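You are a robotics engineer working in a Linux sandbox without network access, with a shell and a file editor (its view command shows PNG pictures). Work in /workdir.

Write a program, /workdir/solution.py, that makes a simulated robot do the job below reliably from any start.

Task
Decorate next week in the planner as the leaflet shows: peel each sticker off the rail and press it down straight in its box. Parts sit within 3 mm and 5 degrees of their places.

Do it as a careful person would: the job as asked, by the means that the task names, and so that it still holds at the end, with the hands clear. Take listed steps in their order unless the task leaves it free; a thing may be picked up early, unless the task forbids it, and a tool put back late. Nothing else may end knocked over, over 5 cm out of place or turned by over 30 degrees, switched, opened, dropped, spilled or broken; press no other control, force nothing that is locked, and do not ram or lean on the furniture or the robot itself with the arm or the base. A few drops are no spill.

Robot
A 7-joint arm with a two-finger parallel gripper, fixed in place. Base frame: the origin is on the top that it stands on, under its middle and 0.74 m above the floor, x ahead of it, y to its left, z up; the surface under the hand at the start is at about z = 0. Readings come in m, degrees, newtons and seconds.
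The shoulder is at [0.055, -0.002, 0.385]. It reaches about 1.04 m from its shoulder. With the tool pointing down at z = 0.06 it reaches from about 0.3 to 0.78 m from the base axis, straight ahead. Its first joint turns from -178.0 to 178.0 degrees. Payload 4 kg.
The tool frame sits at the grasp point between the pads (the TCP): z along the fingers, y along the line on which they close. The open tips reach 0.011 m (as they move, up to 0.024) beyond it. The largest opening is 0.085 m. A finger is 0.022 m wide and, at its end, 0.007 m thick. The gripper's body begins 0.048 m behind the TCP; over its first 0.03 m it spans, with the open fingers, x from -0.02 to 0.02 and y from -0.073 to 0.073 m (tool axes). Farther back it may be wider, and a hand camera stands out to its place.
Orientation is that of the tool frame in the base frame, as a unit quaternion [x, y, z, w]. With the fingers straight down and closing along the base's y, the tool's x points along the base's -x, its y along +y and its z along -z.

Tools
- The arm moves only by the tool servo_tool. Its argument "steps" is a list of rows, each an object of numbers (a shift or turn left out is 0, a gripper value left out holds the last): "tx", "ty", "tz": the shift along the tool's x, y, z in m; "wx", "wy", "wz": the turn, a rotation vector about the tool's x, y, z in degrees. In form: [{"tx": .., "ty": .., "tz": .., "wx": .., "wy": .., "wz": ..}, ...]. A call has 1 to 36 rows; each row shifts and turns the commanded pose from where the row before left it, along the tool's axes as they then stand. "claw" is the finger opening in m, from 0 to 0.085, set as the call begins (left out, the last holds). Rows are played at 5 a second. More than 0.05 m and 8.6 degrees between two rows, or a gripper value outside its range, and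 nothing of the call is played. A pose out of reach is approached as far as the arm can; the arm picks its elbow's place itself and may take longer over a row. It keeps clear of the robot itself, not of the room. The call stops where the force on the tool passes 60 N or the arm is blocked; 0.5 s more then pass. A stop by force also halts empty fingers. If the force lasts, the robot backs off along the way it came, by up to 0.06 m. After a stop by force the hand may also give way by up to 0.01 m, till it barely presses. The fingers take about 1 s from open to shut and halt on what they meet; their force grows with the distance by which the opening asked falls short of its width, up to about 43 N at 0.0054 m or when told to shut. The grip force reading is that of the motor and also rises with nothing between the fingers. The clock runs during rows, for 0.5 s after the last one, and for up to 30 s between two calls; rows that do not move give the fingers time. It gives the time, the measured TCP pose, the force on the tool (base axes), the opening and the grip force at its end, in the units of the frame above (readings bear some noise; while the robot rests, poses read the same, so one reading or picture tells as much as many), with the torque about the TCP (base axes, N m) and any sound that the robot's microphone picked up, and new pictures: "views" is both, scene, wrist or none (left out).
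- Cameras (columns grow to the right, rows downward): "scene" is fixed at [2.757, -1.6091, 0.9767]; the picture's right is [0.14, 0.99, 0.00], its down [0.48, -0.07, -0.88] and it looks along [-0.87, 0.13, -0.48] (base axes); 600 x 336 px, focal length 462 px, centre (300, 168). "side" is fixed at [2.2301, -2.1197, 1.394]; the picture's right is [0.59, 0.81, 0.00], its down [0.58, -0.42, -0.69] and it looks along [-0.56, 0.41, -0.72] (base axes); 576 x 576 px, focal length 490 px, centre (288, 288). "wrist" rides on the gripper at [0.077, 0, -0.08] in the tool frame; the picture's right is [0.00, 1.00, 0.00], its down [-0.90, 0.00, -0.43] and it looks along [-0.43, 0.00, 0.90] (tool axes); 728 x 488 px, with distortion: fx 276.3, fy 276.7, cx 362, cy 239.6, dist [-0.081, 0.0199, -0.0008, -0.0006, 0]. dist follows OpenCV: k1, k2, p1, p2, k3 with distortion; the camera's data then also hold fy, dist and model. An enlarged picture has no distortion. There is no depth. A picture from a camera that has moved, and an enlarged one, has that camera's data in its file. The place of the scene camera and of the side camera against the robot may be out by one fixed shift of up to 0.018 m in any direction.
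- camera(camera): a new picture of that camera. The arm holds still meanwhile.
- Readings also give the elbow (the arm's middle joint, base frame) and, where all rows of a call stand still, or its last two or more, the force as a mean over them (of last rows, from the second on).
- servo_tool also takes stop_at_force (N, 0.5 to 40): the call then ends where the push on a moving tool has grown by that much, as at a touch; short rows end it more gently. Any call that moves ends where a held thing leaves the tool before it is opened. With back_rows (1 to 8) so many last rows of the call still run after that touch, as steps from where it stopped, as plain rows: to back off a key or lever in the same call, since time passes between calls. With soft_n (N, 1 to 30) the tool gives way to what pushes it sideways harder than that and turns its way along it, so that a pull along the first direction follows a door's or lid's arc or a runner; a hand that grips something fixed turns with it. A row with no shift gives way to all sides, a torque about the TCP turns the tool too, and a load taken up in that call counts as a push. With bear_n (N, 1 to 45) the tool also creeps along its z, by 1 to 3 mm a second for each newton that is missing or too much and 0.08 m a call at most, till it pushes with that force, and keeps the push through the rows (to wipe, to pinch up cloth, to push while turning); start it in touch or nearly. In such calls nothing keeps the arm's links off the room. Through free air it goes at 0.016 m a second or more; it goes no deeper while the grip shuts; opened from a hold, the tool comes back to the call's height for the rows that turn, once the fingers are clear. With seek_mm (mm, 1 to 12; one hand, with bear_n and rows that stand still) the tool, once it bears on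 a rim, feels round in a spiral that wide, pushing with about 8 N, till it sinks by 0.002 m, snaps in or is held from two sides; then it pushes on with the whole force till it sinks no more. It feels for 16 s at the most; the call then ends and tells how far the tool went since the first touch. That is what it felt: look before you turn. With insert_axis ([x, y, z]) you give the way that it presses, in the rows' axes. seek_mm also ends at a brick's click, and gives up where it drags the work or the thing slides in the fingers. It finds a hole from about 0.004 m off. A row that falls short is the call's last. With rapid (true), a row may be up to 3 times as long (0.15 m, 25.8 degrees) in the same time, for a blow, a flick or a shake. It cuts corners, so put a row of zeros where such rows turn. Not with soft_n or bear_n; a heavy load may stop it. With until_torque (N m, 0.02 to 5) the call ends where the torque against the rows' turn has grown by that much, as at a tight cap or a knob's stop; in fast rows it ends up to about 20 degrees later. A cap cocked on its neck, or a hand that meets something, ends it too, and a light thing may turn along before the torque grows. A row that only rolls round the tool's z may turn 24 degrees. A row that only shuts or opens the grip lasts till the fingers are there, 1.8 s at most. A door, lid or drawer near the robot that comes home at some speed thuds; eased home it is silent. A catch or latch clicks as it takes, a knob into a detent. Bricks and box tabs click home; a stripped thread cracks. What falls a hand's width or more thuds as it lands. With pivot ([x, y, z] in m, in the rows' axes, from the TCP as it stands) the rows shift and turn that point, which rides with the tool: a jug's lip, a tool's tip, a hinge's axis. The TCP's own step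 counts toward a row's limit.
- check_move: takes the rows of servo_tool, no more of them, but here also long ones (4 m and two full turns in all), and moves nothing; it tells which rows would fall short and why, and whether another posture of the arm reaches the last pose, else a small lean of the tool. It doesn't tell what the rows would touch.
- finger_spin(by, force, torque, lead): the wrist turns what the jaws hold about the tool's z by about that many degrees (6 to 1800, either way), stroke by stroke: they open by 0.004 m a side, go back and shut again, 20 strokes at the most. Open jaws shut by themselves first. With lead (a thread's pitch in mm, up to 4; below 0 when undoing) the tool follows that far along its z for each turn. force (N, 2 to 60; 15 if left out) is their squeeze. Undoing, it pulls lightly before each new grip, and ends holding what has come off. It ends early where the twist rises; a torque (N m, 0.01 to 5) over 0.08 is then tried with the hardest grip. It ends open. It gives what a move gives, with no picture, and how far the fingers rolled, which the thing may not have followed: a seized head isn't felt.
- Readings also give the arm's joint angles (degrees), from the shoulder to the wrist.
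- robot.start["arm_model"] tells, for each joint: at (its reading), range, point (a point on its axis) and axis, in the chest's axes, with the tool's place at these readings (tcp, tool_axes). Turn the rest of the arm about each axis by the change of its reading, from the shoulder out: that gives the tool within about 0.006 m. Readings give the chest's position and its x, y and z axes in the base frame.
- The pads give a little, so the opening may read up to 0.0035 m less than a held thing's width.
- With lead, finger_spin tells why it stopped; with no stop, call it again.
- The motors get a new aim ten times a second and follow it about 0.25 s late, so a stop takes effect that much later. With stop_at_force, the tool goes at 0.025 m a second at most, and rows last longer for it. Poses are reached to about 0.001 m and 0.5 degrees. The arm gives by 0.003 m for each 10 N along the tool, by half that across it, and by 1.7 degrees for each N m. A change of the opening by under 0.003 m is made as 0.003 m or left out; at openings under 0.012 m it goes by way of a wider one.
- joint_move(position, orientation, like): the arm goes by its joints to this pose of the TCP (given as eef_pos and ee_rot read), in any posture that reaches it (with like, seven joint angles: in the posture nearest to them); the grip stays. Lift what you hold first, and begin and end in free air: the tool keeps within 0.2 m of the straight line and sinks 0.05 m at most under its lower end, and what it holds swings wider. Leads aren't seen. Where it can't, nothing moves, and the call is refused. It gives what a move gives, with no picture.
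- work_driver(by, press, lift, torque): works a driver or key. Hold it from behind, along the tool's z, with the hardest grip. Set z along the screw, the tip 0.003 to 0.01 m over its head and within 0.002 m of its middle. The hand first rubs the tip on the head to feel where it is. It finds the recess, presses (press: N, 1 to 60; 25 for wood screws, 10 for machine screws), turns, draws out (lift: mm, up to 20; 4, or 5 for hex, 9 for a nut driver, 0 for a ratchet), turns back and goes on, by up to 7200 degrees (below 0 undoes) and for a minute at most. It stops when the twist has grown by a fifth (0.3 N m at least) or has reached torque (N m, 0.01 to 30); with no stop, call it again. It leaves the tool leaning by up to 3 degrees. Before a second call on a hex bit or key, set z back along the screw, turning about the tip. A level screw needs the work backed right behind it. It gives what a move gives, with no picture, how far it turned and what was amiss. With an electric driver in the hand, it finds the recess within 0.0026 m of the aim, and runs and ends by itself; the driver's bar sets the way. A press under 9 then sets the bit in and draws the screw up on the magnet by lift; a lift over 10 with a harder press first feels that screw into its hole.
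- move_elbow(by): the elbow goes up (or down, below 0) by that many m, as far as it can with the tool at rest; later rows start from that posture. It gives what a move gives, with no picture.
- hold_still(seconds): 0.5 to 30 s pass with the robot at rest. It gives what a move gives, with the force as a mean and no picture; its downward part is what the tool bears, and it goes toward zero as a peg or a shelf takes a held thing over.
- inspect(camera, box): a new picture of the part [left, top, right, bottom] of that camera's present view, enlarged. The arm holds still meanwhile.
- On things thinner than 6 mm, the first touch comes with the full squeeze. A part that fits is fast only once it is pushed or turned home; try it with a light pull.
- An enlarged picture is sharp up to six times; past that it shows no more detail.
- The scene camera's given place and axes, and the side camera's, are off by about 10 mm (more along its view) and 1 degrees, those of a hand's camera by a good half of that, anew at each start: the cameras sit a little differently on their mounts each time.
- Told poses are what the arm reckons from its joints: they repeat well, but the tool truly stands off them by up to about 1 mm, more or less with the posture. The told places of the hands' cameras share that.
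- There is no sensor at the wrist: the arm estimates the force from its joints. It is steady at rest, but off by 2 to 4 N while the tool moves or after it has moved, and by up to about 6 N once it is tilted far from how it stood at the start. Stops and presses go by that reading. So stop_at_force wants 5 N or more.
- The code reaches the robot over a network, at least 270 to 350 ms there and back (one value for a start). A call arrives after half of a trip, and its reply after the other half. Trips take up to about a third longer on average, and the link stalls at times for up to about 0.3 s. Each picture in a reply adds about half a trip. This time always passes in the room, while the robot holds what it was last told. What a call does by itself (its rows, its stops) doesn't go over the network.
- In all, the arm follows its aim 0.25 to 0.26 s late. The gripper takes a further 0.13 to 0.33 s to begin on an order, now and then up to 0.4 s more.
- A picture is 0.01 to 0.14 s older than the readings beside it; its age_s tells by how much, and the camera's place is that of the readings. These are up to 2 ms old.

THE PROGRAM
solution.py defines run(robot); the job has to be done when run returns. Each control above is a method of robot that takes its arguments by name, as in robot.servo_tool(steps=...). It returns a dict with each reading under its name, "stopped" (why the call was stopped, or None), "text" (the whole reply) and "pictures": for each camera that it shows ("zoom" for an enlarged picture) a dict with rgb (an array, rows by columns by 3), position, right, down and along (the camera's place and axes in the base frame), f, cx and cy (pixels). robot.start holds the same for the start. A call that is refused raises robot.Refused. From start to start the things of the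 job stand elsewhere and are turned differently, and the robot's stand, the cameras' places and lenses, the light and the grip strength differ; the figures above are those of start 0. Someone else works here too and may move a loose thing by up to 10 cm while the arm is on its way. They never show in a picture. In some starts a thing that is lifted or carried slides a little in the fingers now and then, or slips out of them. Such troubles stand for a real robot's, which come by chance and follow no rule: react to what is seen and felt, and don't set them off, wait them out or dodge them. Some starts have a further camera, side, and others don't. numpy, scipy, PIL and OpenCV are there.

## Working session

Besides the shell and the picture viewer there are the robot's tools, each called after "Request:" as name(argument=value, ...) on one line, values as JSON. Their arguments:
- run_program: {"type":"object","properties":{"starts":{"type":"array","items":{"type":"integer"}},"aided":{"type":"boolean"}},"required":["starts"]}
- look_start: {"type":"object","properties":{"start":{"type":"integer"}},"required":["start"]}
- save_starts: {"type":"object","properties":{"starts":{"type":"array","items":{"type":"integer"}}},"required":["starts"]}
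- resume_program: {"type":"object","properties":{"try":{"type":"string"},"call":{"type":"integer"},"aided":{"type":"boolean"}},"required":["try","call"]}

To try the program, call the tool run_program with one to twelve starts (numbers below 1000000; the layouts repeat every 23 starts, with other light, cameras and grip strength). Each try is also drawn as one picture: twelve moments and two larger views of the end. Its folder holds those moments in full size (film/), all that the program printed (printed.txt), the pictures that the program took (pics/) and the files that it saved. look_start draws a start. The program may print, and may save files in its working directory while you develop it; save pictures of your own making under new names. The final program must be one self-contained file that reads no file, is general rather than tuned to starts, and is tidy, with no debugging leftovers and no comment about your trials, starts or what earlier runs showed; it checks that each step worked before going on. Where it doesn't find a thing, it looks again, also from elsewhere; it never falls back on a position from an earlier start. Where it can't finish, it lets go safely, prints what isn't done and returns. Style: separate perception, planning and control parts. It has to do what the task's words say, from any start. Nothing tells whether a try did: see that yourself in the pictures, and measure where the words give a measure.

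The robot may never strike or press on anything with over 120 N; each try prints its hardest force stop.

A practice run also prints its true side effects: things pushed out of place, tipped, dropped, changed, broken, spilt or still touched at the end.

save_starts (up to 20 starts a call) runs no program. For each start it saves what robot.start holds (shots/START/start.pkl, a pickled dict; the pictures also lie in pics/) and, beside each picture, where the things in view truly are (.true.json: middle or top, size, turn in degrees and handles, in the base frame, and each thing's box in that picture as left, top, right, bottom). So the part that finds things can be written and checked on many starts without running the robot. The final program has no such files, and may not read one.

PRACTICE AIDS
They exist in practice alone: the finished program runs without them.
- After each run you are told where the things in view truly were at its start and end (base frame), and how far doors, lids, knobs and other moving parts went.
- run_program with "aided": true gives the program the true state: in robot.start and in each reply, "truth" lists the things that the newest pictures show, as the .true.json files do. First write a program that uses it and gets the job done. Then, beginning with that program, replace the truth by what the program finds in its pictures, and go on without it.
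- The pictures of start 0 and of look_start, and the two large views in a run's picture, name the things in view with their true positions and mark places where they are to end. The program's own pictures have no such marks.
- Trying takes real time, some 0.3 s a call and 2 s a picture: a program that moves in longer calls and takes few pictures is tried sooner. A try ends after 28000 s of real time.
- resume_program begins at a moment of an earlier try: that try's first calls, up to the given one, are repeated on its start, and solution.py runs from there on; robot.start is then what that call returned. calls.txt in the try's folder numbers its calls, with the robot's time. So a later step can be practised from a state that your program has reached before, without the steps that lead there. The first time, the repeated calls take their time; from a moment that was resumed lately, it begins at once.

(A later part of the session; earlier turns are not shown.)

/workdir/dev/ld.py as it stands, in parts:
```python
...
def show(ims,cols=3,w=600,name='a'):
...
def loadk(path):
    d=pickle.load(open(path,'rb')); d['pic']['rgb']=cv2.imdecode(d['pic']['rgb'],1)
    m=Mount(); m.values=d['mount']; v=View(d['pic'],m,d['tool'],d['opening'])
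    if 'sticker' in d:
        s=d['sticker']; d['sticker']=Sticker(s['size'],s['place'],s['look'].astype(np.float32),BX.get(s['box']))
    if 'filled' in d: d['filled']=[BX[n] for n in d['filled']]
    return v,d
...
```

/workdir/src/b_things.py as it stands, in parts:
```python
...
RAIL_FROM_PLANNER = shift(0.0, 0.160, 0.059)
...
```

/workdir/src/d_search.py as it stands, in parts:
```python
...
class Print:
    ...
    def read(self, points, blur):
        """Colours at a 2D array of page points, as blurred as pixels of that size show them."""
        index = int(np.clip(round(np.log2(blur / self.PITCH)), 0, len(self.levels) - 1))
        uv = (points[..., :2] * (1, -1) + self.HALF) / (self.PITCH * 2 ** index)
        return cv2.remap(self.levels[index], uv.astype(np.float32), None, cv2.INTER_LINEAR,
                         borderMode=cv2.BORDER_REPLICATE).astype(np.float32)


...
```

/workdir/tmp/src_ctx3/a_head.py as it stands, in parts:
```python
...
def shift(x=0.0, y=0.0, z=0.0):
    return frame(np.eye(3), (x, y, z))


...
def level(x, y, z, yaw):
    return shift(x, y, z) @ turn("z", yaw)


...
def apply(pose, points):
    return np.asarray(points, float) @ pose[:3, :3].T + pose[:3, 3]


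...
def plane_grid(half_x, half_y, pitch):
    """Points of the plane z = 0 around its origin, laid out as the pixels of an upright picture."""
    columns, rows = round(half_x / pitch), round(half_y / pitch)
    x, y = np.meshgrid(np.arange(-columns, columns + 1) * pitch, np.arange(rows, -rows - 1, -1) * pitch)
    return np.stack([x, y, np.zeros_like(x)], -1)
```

```bash
cd /workdir; cat src/i_job.py; cat src/build.sh dev/bx.sh dev/harness.py dev/resume_base.py dev/tail.py dev/lg.sh dev/pl.sh dev/ld.py dev/sub.py dev/t27.py dev/t23.py
```

```text
DOWN = np.array([0.0, 0.0, -1.0])


def slanted(pose, heading, slant):
    """A downward direction, slanted toward a heading in the given frame."""
    return (pose @ turn("z", heading) @ turn("y", -slant))[:3, :3] @ DOWN


class Job:
    SAFE_HEIGHT = 0.42
    PRESS_FORCE, GUARD_FORCE = 10.0, 12.0
    GOOD_LAY = (0.0012, 1.5)  # distance and angle from its box at which a sticker is let go
    GOOD_END = (0.003, 5.0)

    def __init__(self, robot):
        self.hand = Hand(robot)
        self.failures = (Trouble, robot.Refused)
        self.start_pictures = robot.start["pictures"]
        self.page = None
        self.pictured = {}  # the leaflet's faces by box
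        self.on_rail, self.on_page = [], []
        self.results = {}  # by box: how far its sticker lies from it

    @property
    def filled(self):
        return [sticker.box for sticker in self.on_page]

    def room(self, without=None):
        return Room(self.hand.model, self.page, [sticker for sticker in self.on_rail if sticker is not without])

    def view_from(self, point, distance, direction, across=None, near=None, span=None):
        """Take the camera to see a point and look; None if the arm cannot."""
        room = self.room()
        posture = plan_view(room, self.hand.posture if near is None else near, point, distance, direction, across)
        if posture is None:
            return None
        self.hand.travel(room, posture)
        return self.hand.look() if span is None else self.hand.look(point, span)

    # -------------------------------------------------------------------------------------------- survey

    def search_spots(self):
        """Frames over which to look for the planner, the likeliest first."""
        if self.page is not None:
            return [self.page @ level(x, 0, 0, yaw) for x, yaw in ((0, 0), (0.1, 45), (-0.1, 90))]
        hand, guesses = self.hand, []
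        for name, picture in self.start_pictures.items():
            view = View(picture, None, hand.model.tool, hand.opening) if name == "wrist" else View(picture)
            score, guess = guess_planner(view, (0.4, 0.0), 0.7)
            guesses.append((score - 0.2 * (name == "scene"), guess))
        around = [turn("z", heading) @ level(0.5, 0, PAGE_HEIGHT, 90) for heading in (0, -45, 45, -75, 75)]
        return [guess for _, guess in sorted(guesses, key=lambda item: -item[0])] + around

    def locate_planner(self):
        """Find the planner from high above."""
        spots = self.search_spots()
        self.hand.rise(self.SAFE_HEIGHT if self.page is None else 0.2)
        for spot in spots:
            view = self.view_from(spot[:3, 3], 0.5, DOWN, spot[:3, 0])
            page = view and spot_planner(view, spot[:2, 3], self.filled)
            if page is not None:
                self.page = level(*page[:2, 3], PAGE_HEIGHT if self.page is None else self.page[2, 3], yaw_of(page))
                return
        raise Trouble("the planner is not found")

    def calibrate_camera(self):
        """Learn how the wrist camera sits from views of the pages from several sides."""
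        for _ in range(3):
            self.locate_planner()
            all_marks = []
            for i in range(5):
                across = (self.page @ turn("z", 45 * i))[:3, 0]
                view = self.view_from(self.page[:3, 3], 0.26, slanted(self.page, 144 * i, 25), across)
                marks = view and find_planner(view, self.page, self.filled)[1]
                if marks:
                    all_marks.append(marks)
            if len(all_marks) >= 4:
                values, page, misfit = calibrate(all_marks, self.page)
                if misfit < 0.002:
                    self.hand.mount.values, self.page = values, page
                    return
        raise Trouble("the views of the planner do not agree")

    def study_leaflet(self, attempt):
        """Read the leaflet; each attempt begins from another side."""
        middle = self.page @ shift(0, 0.38, LEAFLET_MIDDLE_HEIGHT - PAGE_HEIGHT)
        sides = [(0.42, 90, 50), (0.5, 70, 35), (0.5, 110, 35), (0.55, 90, 20)]
        for distance, heading, slant in np.roll(sides, -attempt, 0):
            view = self.view_from(middle[:3, 3], distance, slanted(middle, heading, slant), middle[:3, 0])
            face = view and find_leaflet(view, self.page)
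            pictured = None if face is None else read_leaflet(view, face)
            if pictured:
                self.pictured = pictured
                return
        raise Trouble("the leaflet cannot be read")

    def study_rail(self):
        """Find the stickers on the rail and their boxes; return whether the two match one to one."""
        wanted = {box: face for box, face in self.pictured.items() if box not in self.filled}
        rail, found, left = self.page @ RAIL_FROM_PLANNER, [], list(wanted)
        for x, distance in ((-0.17, 0.32), (0.17, 0.32), (0.0, 0.4), (0.26, 0.28), (-0.26, 0.28)):
            view = self.view_from(apply(rail, (x, 0, 0)), distance, DOWN, rail[:3, 0])
            for sticker in find_stickers(view, self.page) if view else []:
                if all(apart(sticker.place, other.place)[0] > 0.02 for other in found):
                    found.append(sticker)
            left = assign_boxes(found, wanted)
            if not left:
                break
        self.on_rail = found
        return not left and all(sticker.box for sticker in found)

    def survey(self):
        self.calibrate_camera()
        for attempt in range(3):
            if attempt:
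                self.find_planner_again()
            self.study_leaflet(attempt)
            if self.study_rail():
                return

    def find_planner_again(self):
        """Find the planner anew, as it may have been moved."""
        self.locate_planner()
        view = self.view_from(self.page[:3, 3], 0.3, DOWN, self.page[:3, 0])
        page = view and find_planner(view, self.page, self.filled)[0]
        if page is not None:
            self.page = level(*page[:2, 3], self.page[2, 3], yaw_of(page))

    # ------------------------------------------------------------------------------------------ one sticker

    def peel(self, sticker, tried):
        """Pinch a sticker's end and roll it off the rail; return the plan for it."""
        hand = self.hand
        plan = plan_sticker(self.room(without=sticker), hand.posture, self.page @ sticker.place,
                            self.page @ sticker.box.place, plans_for(sticker.size, holds_for(sticker.size, tried)))
        if plan is None:
            raise Trouble("the arm has no way to carry it")
        hold, tilt = plan.hold, plan.pick_tilt
        view = self.view_from((self.page @ sticker.place)[:3, 3], 0.2, DOWN, near=plan.posture, span=0.11)
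        source, look = find_on_rail(view, self.page, sticker) if view else (None, None)
        if source is None:
            raise Trouble("it is not where it was on the rail")
        sticker.look = look
        before = hold.before(source, tilt)
        hand.travel(self.room(), plan.posture)
        try:
            hand.move([shift(z=0.05) @ before, before], 0.01, stop_at_force=self.GUARD_FORCE, claw=hold.OPENING)
            if not is_on_rail(hand.look(), source, sticker):
                raise Trouble("it has moved")
            tried.append(hold)
            hand.move([hold.pose(source, tilt)], 0.005, stop_at_force=self.GUARD_FORCE)
        except self.failures:
            hand.move([shift(z=max(hand.pose[2, 3] - before[2, 3], 0)) @ before, shift(z=0.05) @ before], 0.01)
            raise
        hand.grip(0.0)
        hand.move(hold.rolling(source, tilt, 0.0)[::-1] + [hold.hanging(source, tilt, 0.025)], 0.006)
        if not hand.holds:
            raise Trouble("the fingers are empty")
        self.on_rail.remove(sticker)
        return plan

    def lay(self, sticker, plan):
        """Roll the held sticker into its box, and lift and lay it anew until it lies well; return its aimed place."""
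        hand, hold, box = self.hand, plan.hold, sticker.box
        hand.move([hold.hanging(self.page @ box.place, plan.lay_tilt, 0.08)], 0.045)
        page, _ = fit_page(hand.look(), self.page, self.filled)
        if page is None:
            raise Trouble("the planner is not where it was")
        place = flattened(page @ box.place, self.page[2, 3])
        for tries_left in range(3, -1, -1):
            path = plan.laying(place)
            hand.move(path[:1])
            hand.move(path[1:], 0.006)
            error = offset_in_box(hand.look(), self.page, self.filled, sticker, hold.lying)
            if error is not None and (within(error, self.GOOD_LAY) or not tries_left):
                return place
            hand.move(path[::-1], 0.006)
            if error is None:
                raise Trouble("it is not seen in its box")
            place = place @ inverse(error)

    def release(self, sticker, plan, place):
        """Make the sticker fast at its first bend and draw the fingers off its end."""
        hand, hold = self.hand, plan.hold
        hand.press(hold.pose(place, plan.end_tilt), self.PRESS_FORCE)
        hand.grip(hold.PARTING)
        away, above = plan.leaving(place)
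        hand.move([away], 0.002)
        hand.move([above])

    def put_in_box(self, sticker, plan):
        """Lay the held sticker and let it go, starting over while it is still in the fingers."""
        hand = self.hand
        for attempt in range(4):
            try:
                if attempt:
                    plan = self.return_to_box(sticker, plan.hold)
                self.release(sticker, plan, self.lay(sticker, plan))
            except self.failures as trouble:
                print(f"{sticker.box.name}: {trouble}")
                hand.rise(0.16)
            hand.grip(0.0)
            if not hand.holds:
                return
        raise Trouble(f"the sticker for {sticker.box.name} stays in the fingers")

    def return_to_box(self, sticker, hold):
        """Find the planner anew and bring the held sticker over its box; return the plan for laying it."""
        self.find_planner_again()
        room = self.room()
        plan = plan_sticker(room, self.hand.posture, None, self.page @ sticker.box.place, plans_for(sticker.size, [(0.0, hold)]))
        if plan is None:
            raise Trouble("the arm has no way to lay it")
        self.hand.travel(room, plan.posture)
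        return plan

    def press_down(self, sticker, hold):
        """Press each piece of the lying sticker with the shut fingers, and see where it ends."""
        hand, room, place = self.hand, self.room(), self.page @ sticker.box.place
        posture = plan_dabs(room, hand.posture, hold, place)
        if posture is None:
            raise Trouble("the arm cannot press it")
        hand.travel(room, posture)
        lookout = hand.aim
        error = offset_in_box(hand.look(), self.page, self.filled, sticker)
        if error is None:
            raise Trouble("it is not seen in its box")
        dabs = [dab_pose(lookout[:3, :3], point) for point in apply(place @ error, hold.dab_points())]
        way = [shift(z=0.02) @ dabs[0]]
        for dab in dabs:
            hand.move(way + [shift(z=0.005) @ dab])
            hand.press(dab, self.PRESS_FORCE)
            way = [shift(z=0.005) @ dab]
        hand.move([shift(z=0.02) @ dabs[-1], lookout])
        self.results[sticker.box] = offset_in_box(hand.look(), self.page, self.filled, sticker)

    # ------------------------------------------------------------------------------------------- all stickers

    def decorate(self):
        """Do the tall stickers first, as they are in the way of the fingers that take the wide ones."""
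        failed, tried = dict.fromkeys(self.pictured, 0), {box: [] for box in self.pictured}
        while waiting := [sticker for sticker in self.on_rail if sticker.box and failed[sticker.box] < 4]:
            sticker = min(waiting, key=lambda sticker: failed[sticker.box] + 1.5 * (sticker.size == WIDE))
            try:
                plan = self.peel(sticker, tried[sticker.box])
            except self.failures as trouble:
                print(f"{sticker.box.name}: {trouble}")
                failed[sticker.box] += 1
                self.find_planner_again()
                self.study_rail()
                continue
            self.put_in_box(sticker, plan)
            self.on_page.append(sticker)
            for attempt in range(3):
                try:
                    self.press_down(sticker, plan.hold)
                    break
                except self.failures as trouble:
                    print(f"{sticker.box.name}: {trouble}")
                    self.find_planner_again()

    def report(self):
        undone = [box.name for box in self.pictured if self.results.get(box) is None or not within(self.results[box], self.GOOD_END)]
        if not self.pictured:
            print("Not done: no sticker is placed.")
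        else:
            print("Not done: " + ", ".join(undone) if undone else f"Done: all {len(self.pictured)} stickers are in their boxes.")


def run(robot):
    job = Job(robot)
    try:
        job.survey()
        job.decorate()
    except job.failures as trouble:
        print("Stopped:", trouble)
    job.hand.rise(0.25)
    job.report()
#!/bin/bash
# build.sh [dev] [extra.py]
cd /workdir; cat src/[a-y]_*.py > solution.py
if [ "$1" = dev ]; then cat dev/harness.py >> solution.py; [ -n "$2" ] && cat $2 >> solution.py; fi
python3 -m py_compile solution.py && wc -l solution.py
#!/bin/bash
cd /workdir; cat src/[a-y]_*.py dev/harness.py dev/resume_base.py "$@" dev/tail.py > solution.py; python3 -m py_compile solution.py


# ---- dev harness
import pickle, time as _time, traceback
np.set_printoptions(precision=2, suppress=True, linewidth=170)
_LOG = open("log.txt", "w"); _CALLS = open("mycalls.txt", "w"); _S = dict(n=0, truth={}, pics=0, job=None, t=0, name='', t0=_time.time(), fresh=set())
def log(*a): print('[%d %.0fs]' % (_S['n'], _S['t']), *a, file=_LOG, flush=True)
def fmt(T): return 'None' if T is None else '(%.1f %.1f %.1f | %.1f)' % (*(T[:3, 3] * 1000), yaw_of(T))
_STD = ('time', 'eef_pos', 'ee_rot', 'wrist_force', 'mean force', 'moment', 'finger_gap', 'gripper_force', 'joint angles', 'elbow', "joints allow a turn about the tool's z of", 'chest position', 'chest axes')
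class _Proxy:
    def __init__(s, r):
        s.r = r; s.start = r.start; s.Refused = r.Refused; s.note(r.start)
    def note(s, rep):
        _S['t'] = rep.get('time', _S['t'])
        if rep.get('truth'):
            _S['fresh'] = {t['name'] for t in rep['truth']}
            for t in rep['truth']: _S['truth'][t['name']] = t
    def __getattr__(s, k):
        f = getattr(s.r, k)
        def g(**kw):
            _S['n'] += 1; t0, c0 = _time.time(), _time.process_time()
            try: rep = f(**kw)
            except s.Refused as e:
                log('REFUSED', k, str(e)[:200]); raise
            s.note(rep); print(_S['n'], k, len(kw.get('steps', [])), 'sim %.1f' % _S['t'], 'at %.1f took %.1f cpu %.1f' % (t0 - _S['t0'], _time.time() - t0, c0), rep.get('eef_pos'), rep.get('wrist_force'), rep.get('finger_gap'), (rep.get('stopped') or '')[:50], file=_CALLS, flush=True)
            st = rep.get('stopped')
            if st and 'as much as was asked' not in st: log('STOP', k, st[:90], rep.get('wrist_force'))
            odd = [l for l in rep.get('text', '').split('\n') if l and l.split(':')[0] not in _STD and k not in ('camera', 'inspect') and not l.startswith('stopped')]
            if odd: log('TEXT', k, ' | '.join(odd)[:200])
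            return rep
        return g
def true_page():
    t = _S['truth'].get('open weekly planner')
    if t: return level(*t['centre'][:2], 0.02, t['yaw'])
_NAMES = {'SAT row 3': 'blue', 'MON row 2': 'yellow', 'WED row 3': 'green', 'THU row 2': 'black', 'NOTES row 1': 'teal', 'SUN row 2': 'red', 'FRI row 1': 'pink', 'TUE row 1': 'brown', 'SAT-SUN strip': 'purple', 'MON-TUE strip': 'orange'}
def true_of(sticker):
    for n, t in _S['truth'].items():
        if sticker.box and n.startswith(_NAMES.get(sticker.box.name, '?')) and n in _S['fresh']: return t
def true_err(sticker):
    t, P = true_of(sticker), true_page()
    if t is None or P is None: return ''
    return 'TRUE ' + fmt(inverse(P @ sticker.box.place) @ level(*t['centre'], t['yaw'])) + ' tilt %g z %s' % (t['tilt'], np.round(np.array(t['foot_top_z']) * 1000))
def wrap(owner, name, after=None, before=None):
    f = owner[name] if isinstance(owner, dict) else getattr(owner, name)
    def g(*a, **k):
        if before: before(*a, **k)
        r = f(*a, **k)
        if after: after(r, *a, **k)
        return r
    if isinstance(owner, dict): owner[name] = g
    else: setattr(owner, name, g)
G = globals()
_view_init = View.__init__
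def _vi(s, picture, mount=None, tool=None, opening=0.0):
    _view_init(s, picture, mount, tool, opening); s.picture, s.opening, s.n = picture, opening, _S['n']
View.__init__ = _vi
def keep(view, tag, **extra):
    pic = dict(view.picture); pic['rgb'] = cv2.imencode('.png', pic['rgb'])[1]
    pickle.dump(dict(pic=pic, tool=view.tool, opening=view.opening, mount=view.mount.values, truth=[_S['truth'][n] for n in _S['fresh']], **extra), open('%03d_%s.pkl' % (view.n, tag), 'wb'))
def sd(s): return dict(size=s.size, place=s.place, look=s.look.astype(np.float16), box=s.box and s.box.name)
wrap(G, 'guess_planner', lambda r, *a: log('guess %.2f' % r[0], fmt(r[1])))
wrap(G, 'spot_planner', lambda r, v, *a: (log('spot', fmt(r), 'true', fmt(true_page())), keep(v, 'spot')))
wrap(G, 'find_planner', lambda r, v, g, *a: (log(' planner', fmt(r[0]), r[1] and len(r[1].rays)), r[0] is None and keep(v, 'noplanner', guess=g)))
wrap(G, 'calibrate', lambda r, *a: log('calib', r[0] * 1000, fmt(r[1]), 'misfit %.1f' % (r[2] * 1000)))
wrap(G, 'find_leaflet', lambda r, v, p: (log('leaflet', fmt(None if r is None else inverse(p) @ r)), keep(v, 'leaflet', page=p)))
wrap(G, 'read_leaflet', lambda r, *a: log('read', r and len(r)))
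wrap(G, 'find_stickers', lambda r, v, p: (log('rail', ' '.join('%.1f/%.1f/%.1f' % (s.place[0, 3] * 1000, s.place[1, 3] * 1000, yaw_of(s.place)) for s in r)), keep(v, 'rail', page=p)))
wrap(G, 'assign_boxes', lambda r, s, p: log('assign', [_NAMES.get(k.box and k.box.name) for k in s], 'left', [b.name for b in r][:3]))
wrap(G, 'plan_sticker', lambda p, *a: log('plan', p and '%d/%d side %d tilts %d/%d/%d' % (yaw_of(p.hold.strip), p.hold.skew, np.sign(p.hold.grip[0, 0]), p.pick_tilt, p.lay_tilt, p.end_tilt), p and np.round(p.posture)))
wrap(G, 'find_on_rail', lambda r, v, p, s: (log('on rail', fmt(None if r[0] is None else inverse(p) @ r[0])), keep(v, 'onrail', page=p, sticker=sd(s))))
wrap(Pattern, 'find', lambda r, *a: _S.update(face='%.2f' % r[0]))
wrap(G, 'fit_page', lambda r, v, p, *a: _S.update(fit='None' if r[0] is None else fmt(inverse(p) @ r[0]) + ' n%d' % len(r[1].rays)))
wrap(G, 'is_on_rail', lambda r, v, p, s: (log('still', r, _S['face']), keep(v, 'still', place=p, sticker=sd(s))))
wrap(G, 'offset_in_box', lambda r, v, p, f, s, flat=None: (log('laid ' if flat else 'lies ', _S['face'], fmt(r), true_err(s), 'page', _S['fit']), keep(v, 'laid' if flat else 'lies', page=p, filled=[b.name for b in f], sticker=sd(s), hold=flat and (yaw_of(flat.__self__.strip), flat.__self__.skew))))
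wrap(Job, 'lay', lambda r, j, *a: log('tcp err', (j.page[:3, :3].T @ (j.hand.pose - j.hand.aim)[:3, 3]) * 1000))
wrap(Job, 'peel', lambda r, j, *a: log('peeled gap', j.hand.opening), lambda j, s, *a: log('=====', _NAMES.get(s.box.name), 'real %.0f' % (_time.time() - _S['t0'])))
wrap(Hand, 'press', lambda r, h, c, f: _S.setdefault('pr', []).append('%.1f/%.0f' % ((h.pose[2, 3] - c[2, 3]) * 1000, h.reading['wrist_force'][2])))
wrap(Job, 'press_down', lambda *a: log('presses', ' '.join(_S.pop('pr', []))))
wrap(Trouble, '__init__', before=lambda s, m: log('TROUBLE', m))
wrap(Job, '__init__', lambda r, j, *a: _S.update(job=j))
_run = run
def run(robot):
    try: _run(_Proxy(robot))
    except Exception:
        log(traceback.format_exc()); print(traceback.format_exc()[-400:])
    log('end real %.0f' % (_time.time() - _S['t0']))

# ---- resumed experiment support
def restore(robot, path, start_no):
    d = pickle.load(open(path, 'rb'))
    st0 = pickle.load(open('/workdir/shots/%d/start.pkl' % (start_no % 23), 'rb'))
    robot = _Proxy(robot)
    if 'arm_model' not in robot.start: robot.start = {**st0, **robot.start}; own = ArmModel(st0)
    else: own = None
    job = Job(robot)
    if own: job.hand.model = own
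    job.hand.mount.values = d['mount']; job.page = d['page']
    BX = {b.name: b for b in BOXES}
    s = d['sticker']; s = Sticker(s['size'], s['place'], s['look'].astype(np.float32), BX[s['box']])
    for t in d['truth']: _S['truth'].setdefault(t['name'], t)
    return job, s, d
def snap(job, s, tag, part=None, zoom=True):
    h = job.hand
    v = h.look((job.page @ s.box.place)[:3, 3], 0.09) if zoom and False else h.look()
    log(tag, true_err(s), 'tcp', (inverse(job.page @ s.box.place) @ h.pose)[:3, 3] * 1000, h.reading['wrist_force'], h.opening)
    c = np.round(v.pixels(apply(h.pose, (0, 0, 0.024)))).astype(int)
    im = v.rgb[max(c[1] - 90, 0):c[1] + 90, c[0] - 120:c[0] + 120, ::-1].astype(np.uint8)
    cv2.imwrite('s%02d_%s.png' % (_S['n'], tag), cv2.resize(im, None, fx=2, fy=2, interpolation=cv2.INTER_CUBIC))
import os
def my_index(tag):
    os.makedirs('/workdir/tmp', exist_ok=True)
    for k in range(99):
        try: os.mkdir('/workdir/tmp/%s_%d' % (tag, k)); return k
        except FileExistsError: pass
def quick_survey(job):
    """truth-based start for mechanics experiments"""
    h = job.hand; P = true_page()
    if P is None:
        t = _S['truth']['sticker board']; P = level(*t['centre'][:2], 0.02, t['yaw']) @ shift(0, -0.042)
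    h.rise(0.42); job.page = P
    marks = []
    for i in range(3):
        v = job.view_from(P[:3, 3], 0.26, slanted(P, 120 * i, 25), (P @ turn('z', 80 * i))[:3, 0]); marks.append(find_planner(v, P, [])[1])
    h.mount.values, job.page, _ = calibrate([m for m in marks if m], P)
    BX = {b.name: b for b in BOXES}
    SX = dict(blue=-0.316, yellow=-0.255, purple=-0.1738, green=-0.0926, black=-0.0316, teal=0.0294, red=0.0904, orange=0.1716, pink=0.2528, brown=0.3138)
    S = {n: Sticker(BX[b].size, shift(SX[n], 0.164 if BX[b].size == TALL else 0.1625, 0.059), np.zeros((3, 3, 3)), BX[b]) for b, n in _NAMES.items()}
    job.on_rail = list(S.values())
    G['colour_gap'] = lambda a, b: 0.0
    return S
def probe(job, s, tag, ref, part=None):
    h = job.hand; v = h.look()
    pg = find_planner(v, job.track, job.filled + [s.box], 0.006, [-1, 0, 1])[0]
    if pg is None: pg = fit_page(v, job.track, job.filled + [s.box])[0]
    if pg is not None: job.track = flattened(pg, job.page[2, 3])
    B = job.page @ s.box.place
    t = true_of(s)
    tr = '' if t is None else 'st %s t%g z%d-%d' % (fmt(inverse(B) @ level(*t['centre'], t['yaw'])), t['tilt'], t['foot_top_z'][0] * 1000 - 19.5, t['foot_top_z'][1] * 1000 - 19.5)
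    e = None if pg is None else inverse(B) @ pg @ s.box.place
    log(tag, 'box', 'None' if e is None else '%.1f %.1f %.1f' % (e[0, 3] * 1000, e[1, 3] * 1000, yaw_of(e)), 'tcp-ref', np.round(B[:3, :3].T @ (h.pose - ref)[:3, 3] * 1000, 1), tr, h.opening)
    c = np.round(v.pixels(apply(h.pose, (0, 0, 0.024)))).astype(int)
    im = v.rgb[max(c[1] - 90, 0):c[1] + 90, c[0] - 120:c[0] + 120, ::-1].astype(np.uint8)
    cv2.imwrite('s%03d_%s.png' % (_S['n'], tag), cv2.resize(im, None, fx=2, fy=2, interpolation=cv2.INTER_CUBIC))

_run2 = run
def run(robot):
    try: _run2(robot)
    except Exception: log(traceback.format_exc()[-700:]); print('EXC')
    log('end real %.0f' % (_time.time() - _S['t0']))
#!/bin/bash
sed -n '/=====/,$p' $1/log.txt | grep -v "still True\|peeled gap\|guess\| planner (\|presses\|tcp err\|\] rail \|assign" | sed 's/tilt /t/; s/ tcp \[.*//; s/^\[\([0-9]*\) [0-9]*s\]/\1/; s/-0\.0\b/0/g; s/\b0\.0\b/0/g; s/\.0\b//g; s/\. / /g; s/\.\]/]/g; s/ tilts / /; s/VARIANT //' | awk '/lies/{if(p~/lies/){p=$0;next}} {p=$0;print}' | cut -c1-140
#!/bin/bash
cd /workdir; for d in $(ls -d runs/* | tail -$1); do echo $d; grep -v " planner \|=====\|on rail\|still\|peeled\|calib" $d/log.txt | sed 's/^\[[0-9]* [0-9]*s\] //; s/-0\.0\b/0/g; s/\b0\.0\b/0/g; s/\.0\b//g; s/  */ /g; s/ 0.000[45]$//; s/tcp-ref //; s/ st / /; s/\. / /g; s/\.\]/]/; s/\[ /[/'; done
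import glob,pickle,sys,os,time
for _f in sorted(glob.glob('/workdir/src/[a-y]_*.py')): exec(compile(open(_f).read(),_f,'exec'))
np.set_printoptions(precision=4, suppress=True, linewidth=170)
def loadv(path,mount=None,opening=0.0):
    d=pickle.load(open(path,'rb'))
    tool=frame(Rotation.from_quat(d['ee_rot']).as_matrix(),d['eef_pos'])
    v=View(d['pic'],mount,tool,d.get('gap',opening)); v.truth=d.get('truth'); return v
def show(ims,cols=3,w=600,name='a'):
    out=[]
    for im in ims:
        im=np.clip(im,0,255).astype(np.uint8)
        if im.ndim==2: im=np.dstack([im]*3)
        out.append(cv2.resize(im,(w,max(1,int(im.shape[0]*w/im.shape[1]))),interpolation=cv2.INTER_AREA if w<im.shape[1] else cv2.INTER_LINEAR))
    h=max(i.shape[0] for i in out); out=[cv2.copyMakeBorder(i,0,h-i.shape[0]+2,0,2,0) for i in out]
    while len(out)%cols: out.append(out[0]*0)
    cv2.imwrite(f'/workdir/pics/{name}.png',np.vstack([np.hstack(out[i:i+cols]) for i in range(0,len(out),cols)])[:,:,::-1])
BX={b.name:b for b in BOXES}
def loadk(path):
    d=pickle.load(open(path,'rb')); d['pic']['rgb']=cv2.imdecode(d['pic']['rgb'],1)
    m=Mount(); m.values=d['mount']; v=View(d['pic'],m,d['tool'],d['opening'])
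    if 'sticker' in d:
        s=d['sticker']; d['sticker']=Sticker(s['size'],s['place'],s['look'].astype(np.float32),BX.get(s['box']))
    if 'filled' in d: d['filled']=[BX[n] for n in d['filled']]
    return v,d
def fmt(T): return 'None' if T is None else '(%.1f %.1f %.1f | %.1f)' % (*(T[:3, 3] * 1000), yaw_of(T))
import json
_CAM=frame(np.column_stack([(0,1,0),(-0.9026,0,-0.4305),(-0.4305,0,0.9026)]),(0.077,0,-0.08))
def loadp(path,mount,opening=0.0):
    j=json.load(open(path+'.json')); j['rgb']=cv2.imread(path+'.png')[:,:,::-1]
    m=Mount(); m.values=mount
    v=View(j,m); return View(j,m,v.told@inverse(_CAM),opening)
def overlay(v,P,marks=None):
    im=v.rgb.copy(); im[v.clear==0]=im[v.clear==0]*0.6+np.array([90,0,0])
    if marks is not None:
        for p,n in zip(v.pixels(apply(P,marks.points)),marks.normals): cv2.circle(im,tuple(np.round(p).astype(int)),2,(0,200,0) if n[0] else (255,0,255),-1)
    return im
def sub(path, old, new):
    path='/workdir/'+path
    s=open(path).read(); assert s.count(old)==1,(path,old,s.count(old)); open(path,'w').write(s.replace(old,new))
def between_(path, a, b, new):
    path='/workdir/'+path
    s=open(path).read(); i=s.index(a); j=s.index(b,i) if b else len(s); open(path,'w').write(s[:i]+new+s[j:])
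exec(open('ld.py').read()); exec(open('truths.py').read())
import collections
sc={}
_f=Pattern.find
def ff(s,*a): r=_f(s,*a); sc[s.pitch]=r[0]; return r
Pattern.find=ff
for f in sorted(glob.glob('../runs/022_*/*_spot.pkl'))[::3]:
    v,d=loadk(f); tr={t['name']:t for t in d['truth']}; t=tr.get('sticker board')
    if not t: continue
    R=level(*t['centre'][:2],0.02,t['yaw'])@shift(0,-0.042)@RAIL_FROM_PLANNER; t0=time.time()
    r=find_rail(v,R@level(0.06,-0.05,0,9)); print(f[12:],fmt(None if r is None else inverse(R)@r),'%.2f %.1fs'%(sc[0.001],time.time()-t0))
L=[]
for f in sorted(glob.glob('../runs/022_*/*_onrail.pkl')):
    v,d=loadk(f); s=d['sticker']; pl=fit_outline(v,d['page']@s.place,s.size,0.006); look,_=read_face(v,pl,s.size,rail_white(v,pl)); L.append((s,look))
print('same',np.sort([likeness(l,s.look) for s,l in L]).round(2)[:12])
print('other',np.sort([likeness(l,s2.look) for s,l in L for s2,_ in L if s2.box!=s.box and s2.size==s.size]).round(2)[::-1][:12])
exec(open('ld.py').read()); exec(open('truths.py').read())
SX = dict(blue=-0.316, yellow=-0.255, purple=-0.1738, green=-0.0926, black=-0.0316, teal=0.0294, red=0.0904, orange=0.1716, pink=0.2528, brown=0.3138)
NB = {'SAT row 3': 'blue', 'MON row 2': 'yellow', 'WED row 3': 'green', 'THU row 2': 'black', 'NOTES row 1': 'teal', 'SUN row 2': 'red', 'FRI row 1': 'pink', 'TUE row 1': 'brown', 'SAT-SUN strip': 'purple', 'MON-TUE strip': 'orange'}
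def layout(s):
    tr=start_truth(s); st=pickle.load(open(f'../shots/{s}/start.pkl','rb'))
    P=planner_truth(tr)
    return st,P,tr
if __name__=='__main__':
  for s in range(23):
    st,P,tr=layout(s)
    if P is None: print(s,None); continue
    m=ArmModel(st)
    r=lambda b:'%.2f'%np.hypot(*(apply(P,(BX[b].x,BX[b].y,0))-m.shoulder)[:2])
    L=tr.get('layout leaflet')
    print(s,fmt(P),'shoulder',m.shoulder[:2].round(3),'in page',apply(inverse(P),m.shoulder)[:2].round(2),[r(b) for b in ('SAT-SUN strip','MON-TUE strip','SUN row 2','NOTES row 1')], L and (apply(inverse(P),L['centre'])[:2].round(2), round((L['yaw']-yaw_of(P)+180)%360-180)))
```

View /workdir/start0/pics/000_side.png

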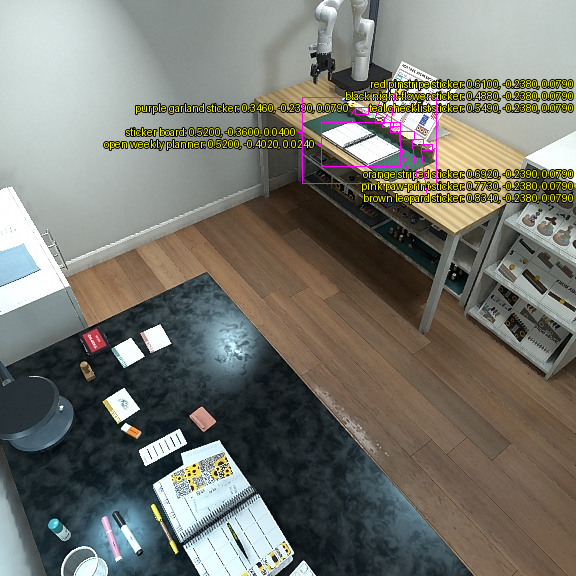

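```bash
cd /workdir; ls runs | tail -40; ls runs/022_start5 | head -50; cat dev/truths.py; cat dev/p5.py; nproc; free -g
```

```text
004_start0
005_start16
006_start16
007_start16
008_start16
009_start16
010_start16
011_start16
012_start16
013_start16
014_start16
015_start16
016_start16
017_start16
018_start0
019_start0
020_start0
021_start0
022_start1
022_start16
022_start3
022_start5
023_start28
023_start5
023_start51
023_start74
024_start28
024_start5
024_start51
024_start74
025_start0
025_start1
025_start16
025_start28
025_start3
025_start5
026_start0
027_start28
027_start5
027_start74
003_spot.pkl
019_leaflet.pkl
023_rail.pkl
025_rail.pkl
029_onrail.pkl
032_still.pkl
040_laid.pkl
044_laid.pkl
053_lies.pkl
061_lies.pkl
064_onrail.pkl
067_still.pkl
075_laid.pkl
083_lies.pkl
091_lies.pkl
094_onrail.pkl
097_still.pkl
105_laid.pkl
109_laid.pkl
117_lies.pkl
125_lies.pkl
128_onrail.pkl
131_still.pkl
139_laid.pkl
143_laid.pkl
151_lies.pkl
159_lies.pkl
162_onrail.pkl
165_still.pkl
173_laid.pkl
182_lies.pkl
190_lies.pkl
193_onrail.pkl
196_still.pkl
204_laid.pkl
208_laid.pkl
212_laid.pkl
216_laid.pkl
223_lies.pkl
231_lies.pkl
234_onrail.pkl
239_still.pkl
247_laid.pkl
251_laid.pkl
255_laid.pkl
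265_lies.pkl
273_lies.pkl
276_onrail.pkl
281_still.pkl
287_spot.pkl
import json
def start_truth(s):
    tr={}
    import glob
    for f in glob.glob(f'/workdir/shots/{s}/pics/*.true.json'):
        j=json.load(open(f)); j=j if isinstance(j,list) else j['things']
        for t in j: tr[t['name']]=t
    return tr
def planner_truth(tr):
    if 'open weekly planner' in tr:
        t=tr['open weekly planner']; return level(*t['centre'][:2],0.02,t['yaw'])
    if 'sticker board' in tr:
        t=tr['sticker board']; return level(*t['centre'][:2],0.02,t['yaw'])@shift(0,-0.042,0)
    SX=dict(blue=-0.316,yellow=-0.255,green=-0.0926,black=-0.0316,teal=0.0294,red=0.0904,pink=0.2528,brown=0.3138)
    for n,t in tr.items():
        if n.split()[0] in SX: return level(*t['centre'][:2],0.02,t['yaw'])@shift(-SX[n.split()[0]],-0.164,0)
def run(robot):
    robot = _Proxy(robot); job = Job(robot); h = job.hand; k = my_index('p5'); log('EXP', k)
    S = quick_survey(job); s = S['black']; job.track = job.page
    plan = job.peel(s, []); hold = plan.hold; B = job.page @ s.box.place
    def mv(x, y, z=0): return shift(*(B[:3, :3] @ (x / 1000, y / 1000, z / 1000)))
    h.move([hold.hanging(B, 65, 0.08)], 0.045)
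    path = [hold.hanging(B, 65, 0.006)] + hold.rolling(B, 65, 0.005); P = path[-1]
    def go(tag, *pts, wait=0):
        h._play([mv(*p) @ P for p in pts] + [mv(*pts[-1]) @ P] * wait); probe(job, s, tag, P)
    def lay(tag, d=(0, 0)):
        h.move([mv(*d) @ path[0]]); h.move([mv(*d) @ p for p in path[1:]], 0.006); probe(job, s, tag, P)
    lay('laid')
    if k % 3 == 0:
        go('pull', (0, -2), (0, -4)); go('pull', (0, -6), (0, -8)); go('wait', (0, -8), wait=15); go('pull', (0, -10), (0, -12))
        go('up', (0, -12, 3)); go('up', (0, -12, 6)); go('up', (0, -12, 10)); go('up', (0, -12, 15)); go('up', (0, -12, 30))
        lay('relaid'); go('wait', (0, 0), wait=15); go('pull', (0, -2), (0, -4)); go('pull', (0, -6), (0, -8))
    elif k % 3 == 1:
        go('side', (2, 0), (4, 0)); go('side', (6, 0), (8, 0)); go('wait', (8, 0), wait=15); go('pull', (8, -2), (8, -4)); go('pull', (8, -6), (8, -8))
        go('up', (8, -8, 3)); go('up', (8, -8, 6)); go('up', (8, -8, 10)); go('up', (8, -8, 30))
        lay('relaid'); go('up', (0, 0, 3)); go('up', (0, 0, 6)); go('up', (0, 0, 10)); go('up', (0, 0, 15))
    else:
        go('push', (0, 2), (0, 4)); go('push', (0, 6), (0, 8)); go('pull', (0, 6), (0, 4)); go('pull', (0, 2), (0, 0)); go('pull', (0, -2), (0, -4))
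        go('down', (0, -4, -2), (0, -4, -4)); go('pull', (0, -6, -4), (0, -8, -4)); go('press', (0, -8, -8), (0, -8, -12))
        go('rise', (0, -8, -3)); go('pull', (0, -10, -3), (0, -12, -3))
        go('press', (0, -12, -8), (0, -12, -12)); log('F', h.reading['wrist_force']); h.grip(0.005); log('F', h.reading['wrist_force']); probe(job, s, 'open5', P)
        go('rise', (0, -12, 0))
2
               total        used        free      shared  buff/cache   available
Mem:               3           0           3           0           0           3
Swap:              0           0           0
```

```bash
cd /workdir/dev; cat > t28.py <<'E'
exec(open('ld.py').read()); exec(open('truths.py').read())
ims=[]
fs=sorted(glob.glob('../runs/022_*/*_spot.pkl'))
print(len(fs))
for f in [fs[0],fs[5],fs[len(fs)//2],fs[-1]]:
    v,d=loadk(f); tr={t['name']:t for t in d['truth']}; t=tr.get('sticker board')
    if not t: continue
    R=level(*t['centre'][:2],0.02,t['yaw'])@shift(0,-0.042)@RAIL_FROM_PLANNER
    rgb,sh=v.read(apply(R,plane_grid(0.42,0.12,0.001))); ims.append(rgb*(0.4+0.6*sh[...,None]))
show(ims,1,841)
E
python3 t28.py
```

```text
30
```

View /workdir/pics/a.png

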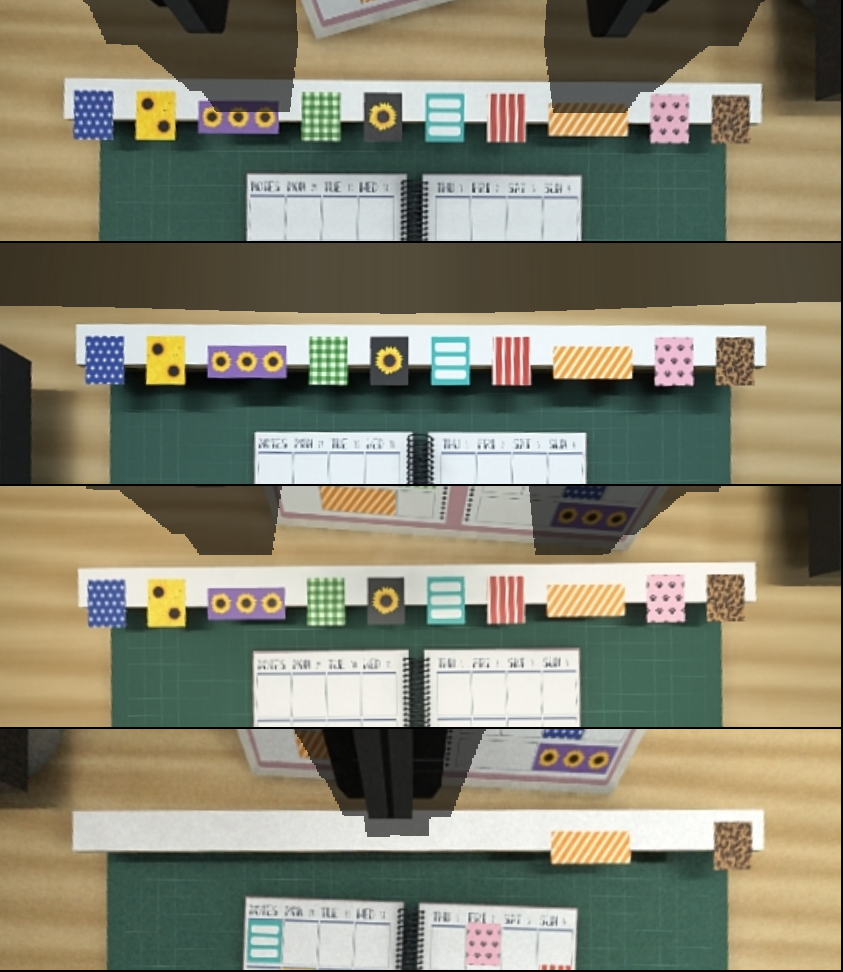

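```bash
cd /workdir; grep -h "REFUSED" runs/02*/log.txt | cut -c1-260 | sort | uniq -c | head; grep -h "TEXT" runs/02*/log.txt | cut -d']' -f2 | cut -c1-200 | sed 's/[0-9.-]\+/N/g' | sort | uniq -c | sort -rn | head; grep -h "STOP" runs/02*/log.txt | cut -d']' -f2 | cut -c1-110 | sed 's/[0-9.-]\+/N/g' | sort | uniq -c | sort -rn | head; cat dev/t26.py; cat dev/t25.py | head -40
```

```text
      1 [326 702s] REFUSED joint_move it found no way there; nothing moved
      1 [328 704s] REFUSED joint_move it found no way there; nothing moved
      1 [330 705s] REFUSED joint_move it found no way there; nothing moved
      2  STOP servo_tool stopped in row N: the held thing left the tool; the commanded pose is now the measured on [N
exec(open('ld.py').read()); exec(open('truths.py').read())
ims=[]
for f in ['../runs/022_start1/003_spot.pkl','../runs/022_start5/302_spot.pkl','../runs/022_start16/003_spot.pkl','../runs/022_start3/003_spot.pkl']:
    v,d=loadk(f); P=planner_truth({t['name']:t for t in d['truth']})
    rgb,sh=v.read(apply(P@RAIL_FROM_PLANNER,plane_grid(0.45,0.12,0.001))); rgb[~sh]*=0.3
    for y in (120,80): rgb[y,::6]=(255,0,0)
    for x in (105,795): rgb[::6,x]=(255,0,0)
    ims.append(rgb)
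show(ims,2,750)
exec(open('ld.py').read())
fs=['../runs/022_start1/304_laid.pkl','../runs/022_start5/329_laid.pkl','../runs/022_start16/345_laid.pkl','../runs/022_start5/204_laid.pkl','../runs/022_start1/160_laid.pkl','../runs/022_start5/265_lies.pkl']
ims=[]
for f in fs:
    v,d=loadk(f); m=mark_lines(v,d['page'],d['filled']+[d['sticker'].box],0.004); ims.append(overlay(v,d['page'],m)); print(len(m.rays),m.both_ways())
show(ims,3,500)
```

```bash
cd /workdir; f=$(grep -l REFUSED runs/022*/log.txt); echo $f; grep -B8 -A3 "\[326 702s\] REFUSED" $f | cut -c1-200; d=$(dirname $f); sed -n '320,331p' $d/calls.txt | cut -c1-420; cat dev/t24.py
```

```text
runs/022_start1/log.txt
[304 639s] laid  0.91 (7.2 1.3 0.0 | 1.2) TRUE (-13.8 -0.4 13.0 | 0.0) tilt 0 z [20. 46.] page None
[309 656s] laid  0.95 (-2.8 -1.2 0.0 | -2.0) TRUE (-28.5 -5.2 15.0 | -3.0) tilt 6 z [20. 49.] page None
[313 670s] laid  0.95 (0.7 1.2 0.0 | 0.4) TRUE (-26.4 -3.3 14.0 | -1.0) tilt 3 z [20. 48.] page None
[317 684s] laid  0.89 (0.5 -0.5 0.0 | 0.4) TRUE (-26.5 -5.3 13.0 | -1.0) tilt 0 z [20. 46.] page None
[317 684s] tcp err [ 0.57 -0.01  1.65]
[317 684s] VARIANT C
[320 690s] open TRUE (-11.5 -4.8 15.0 | -1.0) tilt 22 z [20. 49.] tcp [ 16.27 -18.96  27.8 ] [0.2, 0.6, -2.4] 0.0484
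[321 690s] away TRUE (-11.5 -4.8 15.0 | -1.0) tilt 22 z [20. 49.] tcp [ 16.27 -18.96  27.8 ] [0.2, 0.6, -2.4] 0.0484
[326 702s] REFUSED joint_move it found no way there; nothing moved
[328 704s] REFUSED joint_move it found no way there; nothing moved
[330 705s] REFUSED joint_move it found no way there; nothing moved
[331 707s] TROUBLE the sticker for SAT-SUN strip stays in the fingers
320 690.2 s camera
321 690.8 s camera
322 692.5 s servo_tool
323 695.0 s servo_tool
324 696.8 s servo_tool
325 701.7 s joint_move
326 703.5 s servo_tool
327 705.3 s servo_tool
328 707.1 s servo_tool
exec(open('ld.py').read())
ims=[]
for f in sys.argv[1:]:
    v,d=loadk(f); s=d['sticker']; P=d['page']
    pl=fit_outline(v,P@s.place,s.size,0.006); w=rail_white(v,pl,P@RAIL_FROM_PLANNER); look,whole=read_face(v,pl,s.size,w)
    print(f,fmt(inverse(P@s.place)@pl),whole,w,'gap %.2f'%colour_gap(look,s.look))
    im=v.rgb.copy(); im[v.clear==0]=im[v.clear==0]*0.6+np.array([90,0,0])
    c=v.pixels(apply(pl,[(x*s.size[0]/2,y*s.size[1]/2,0) for x,y in((-1,-1),(1,-1),(1,1),(-1,1))]))
    cv2.polylines(im,[np.round(c).astype(np.int32)],True,(0,255,0),1); ims+=[im,look,s.look]
show(ims,6,200)
```

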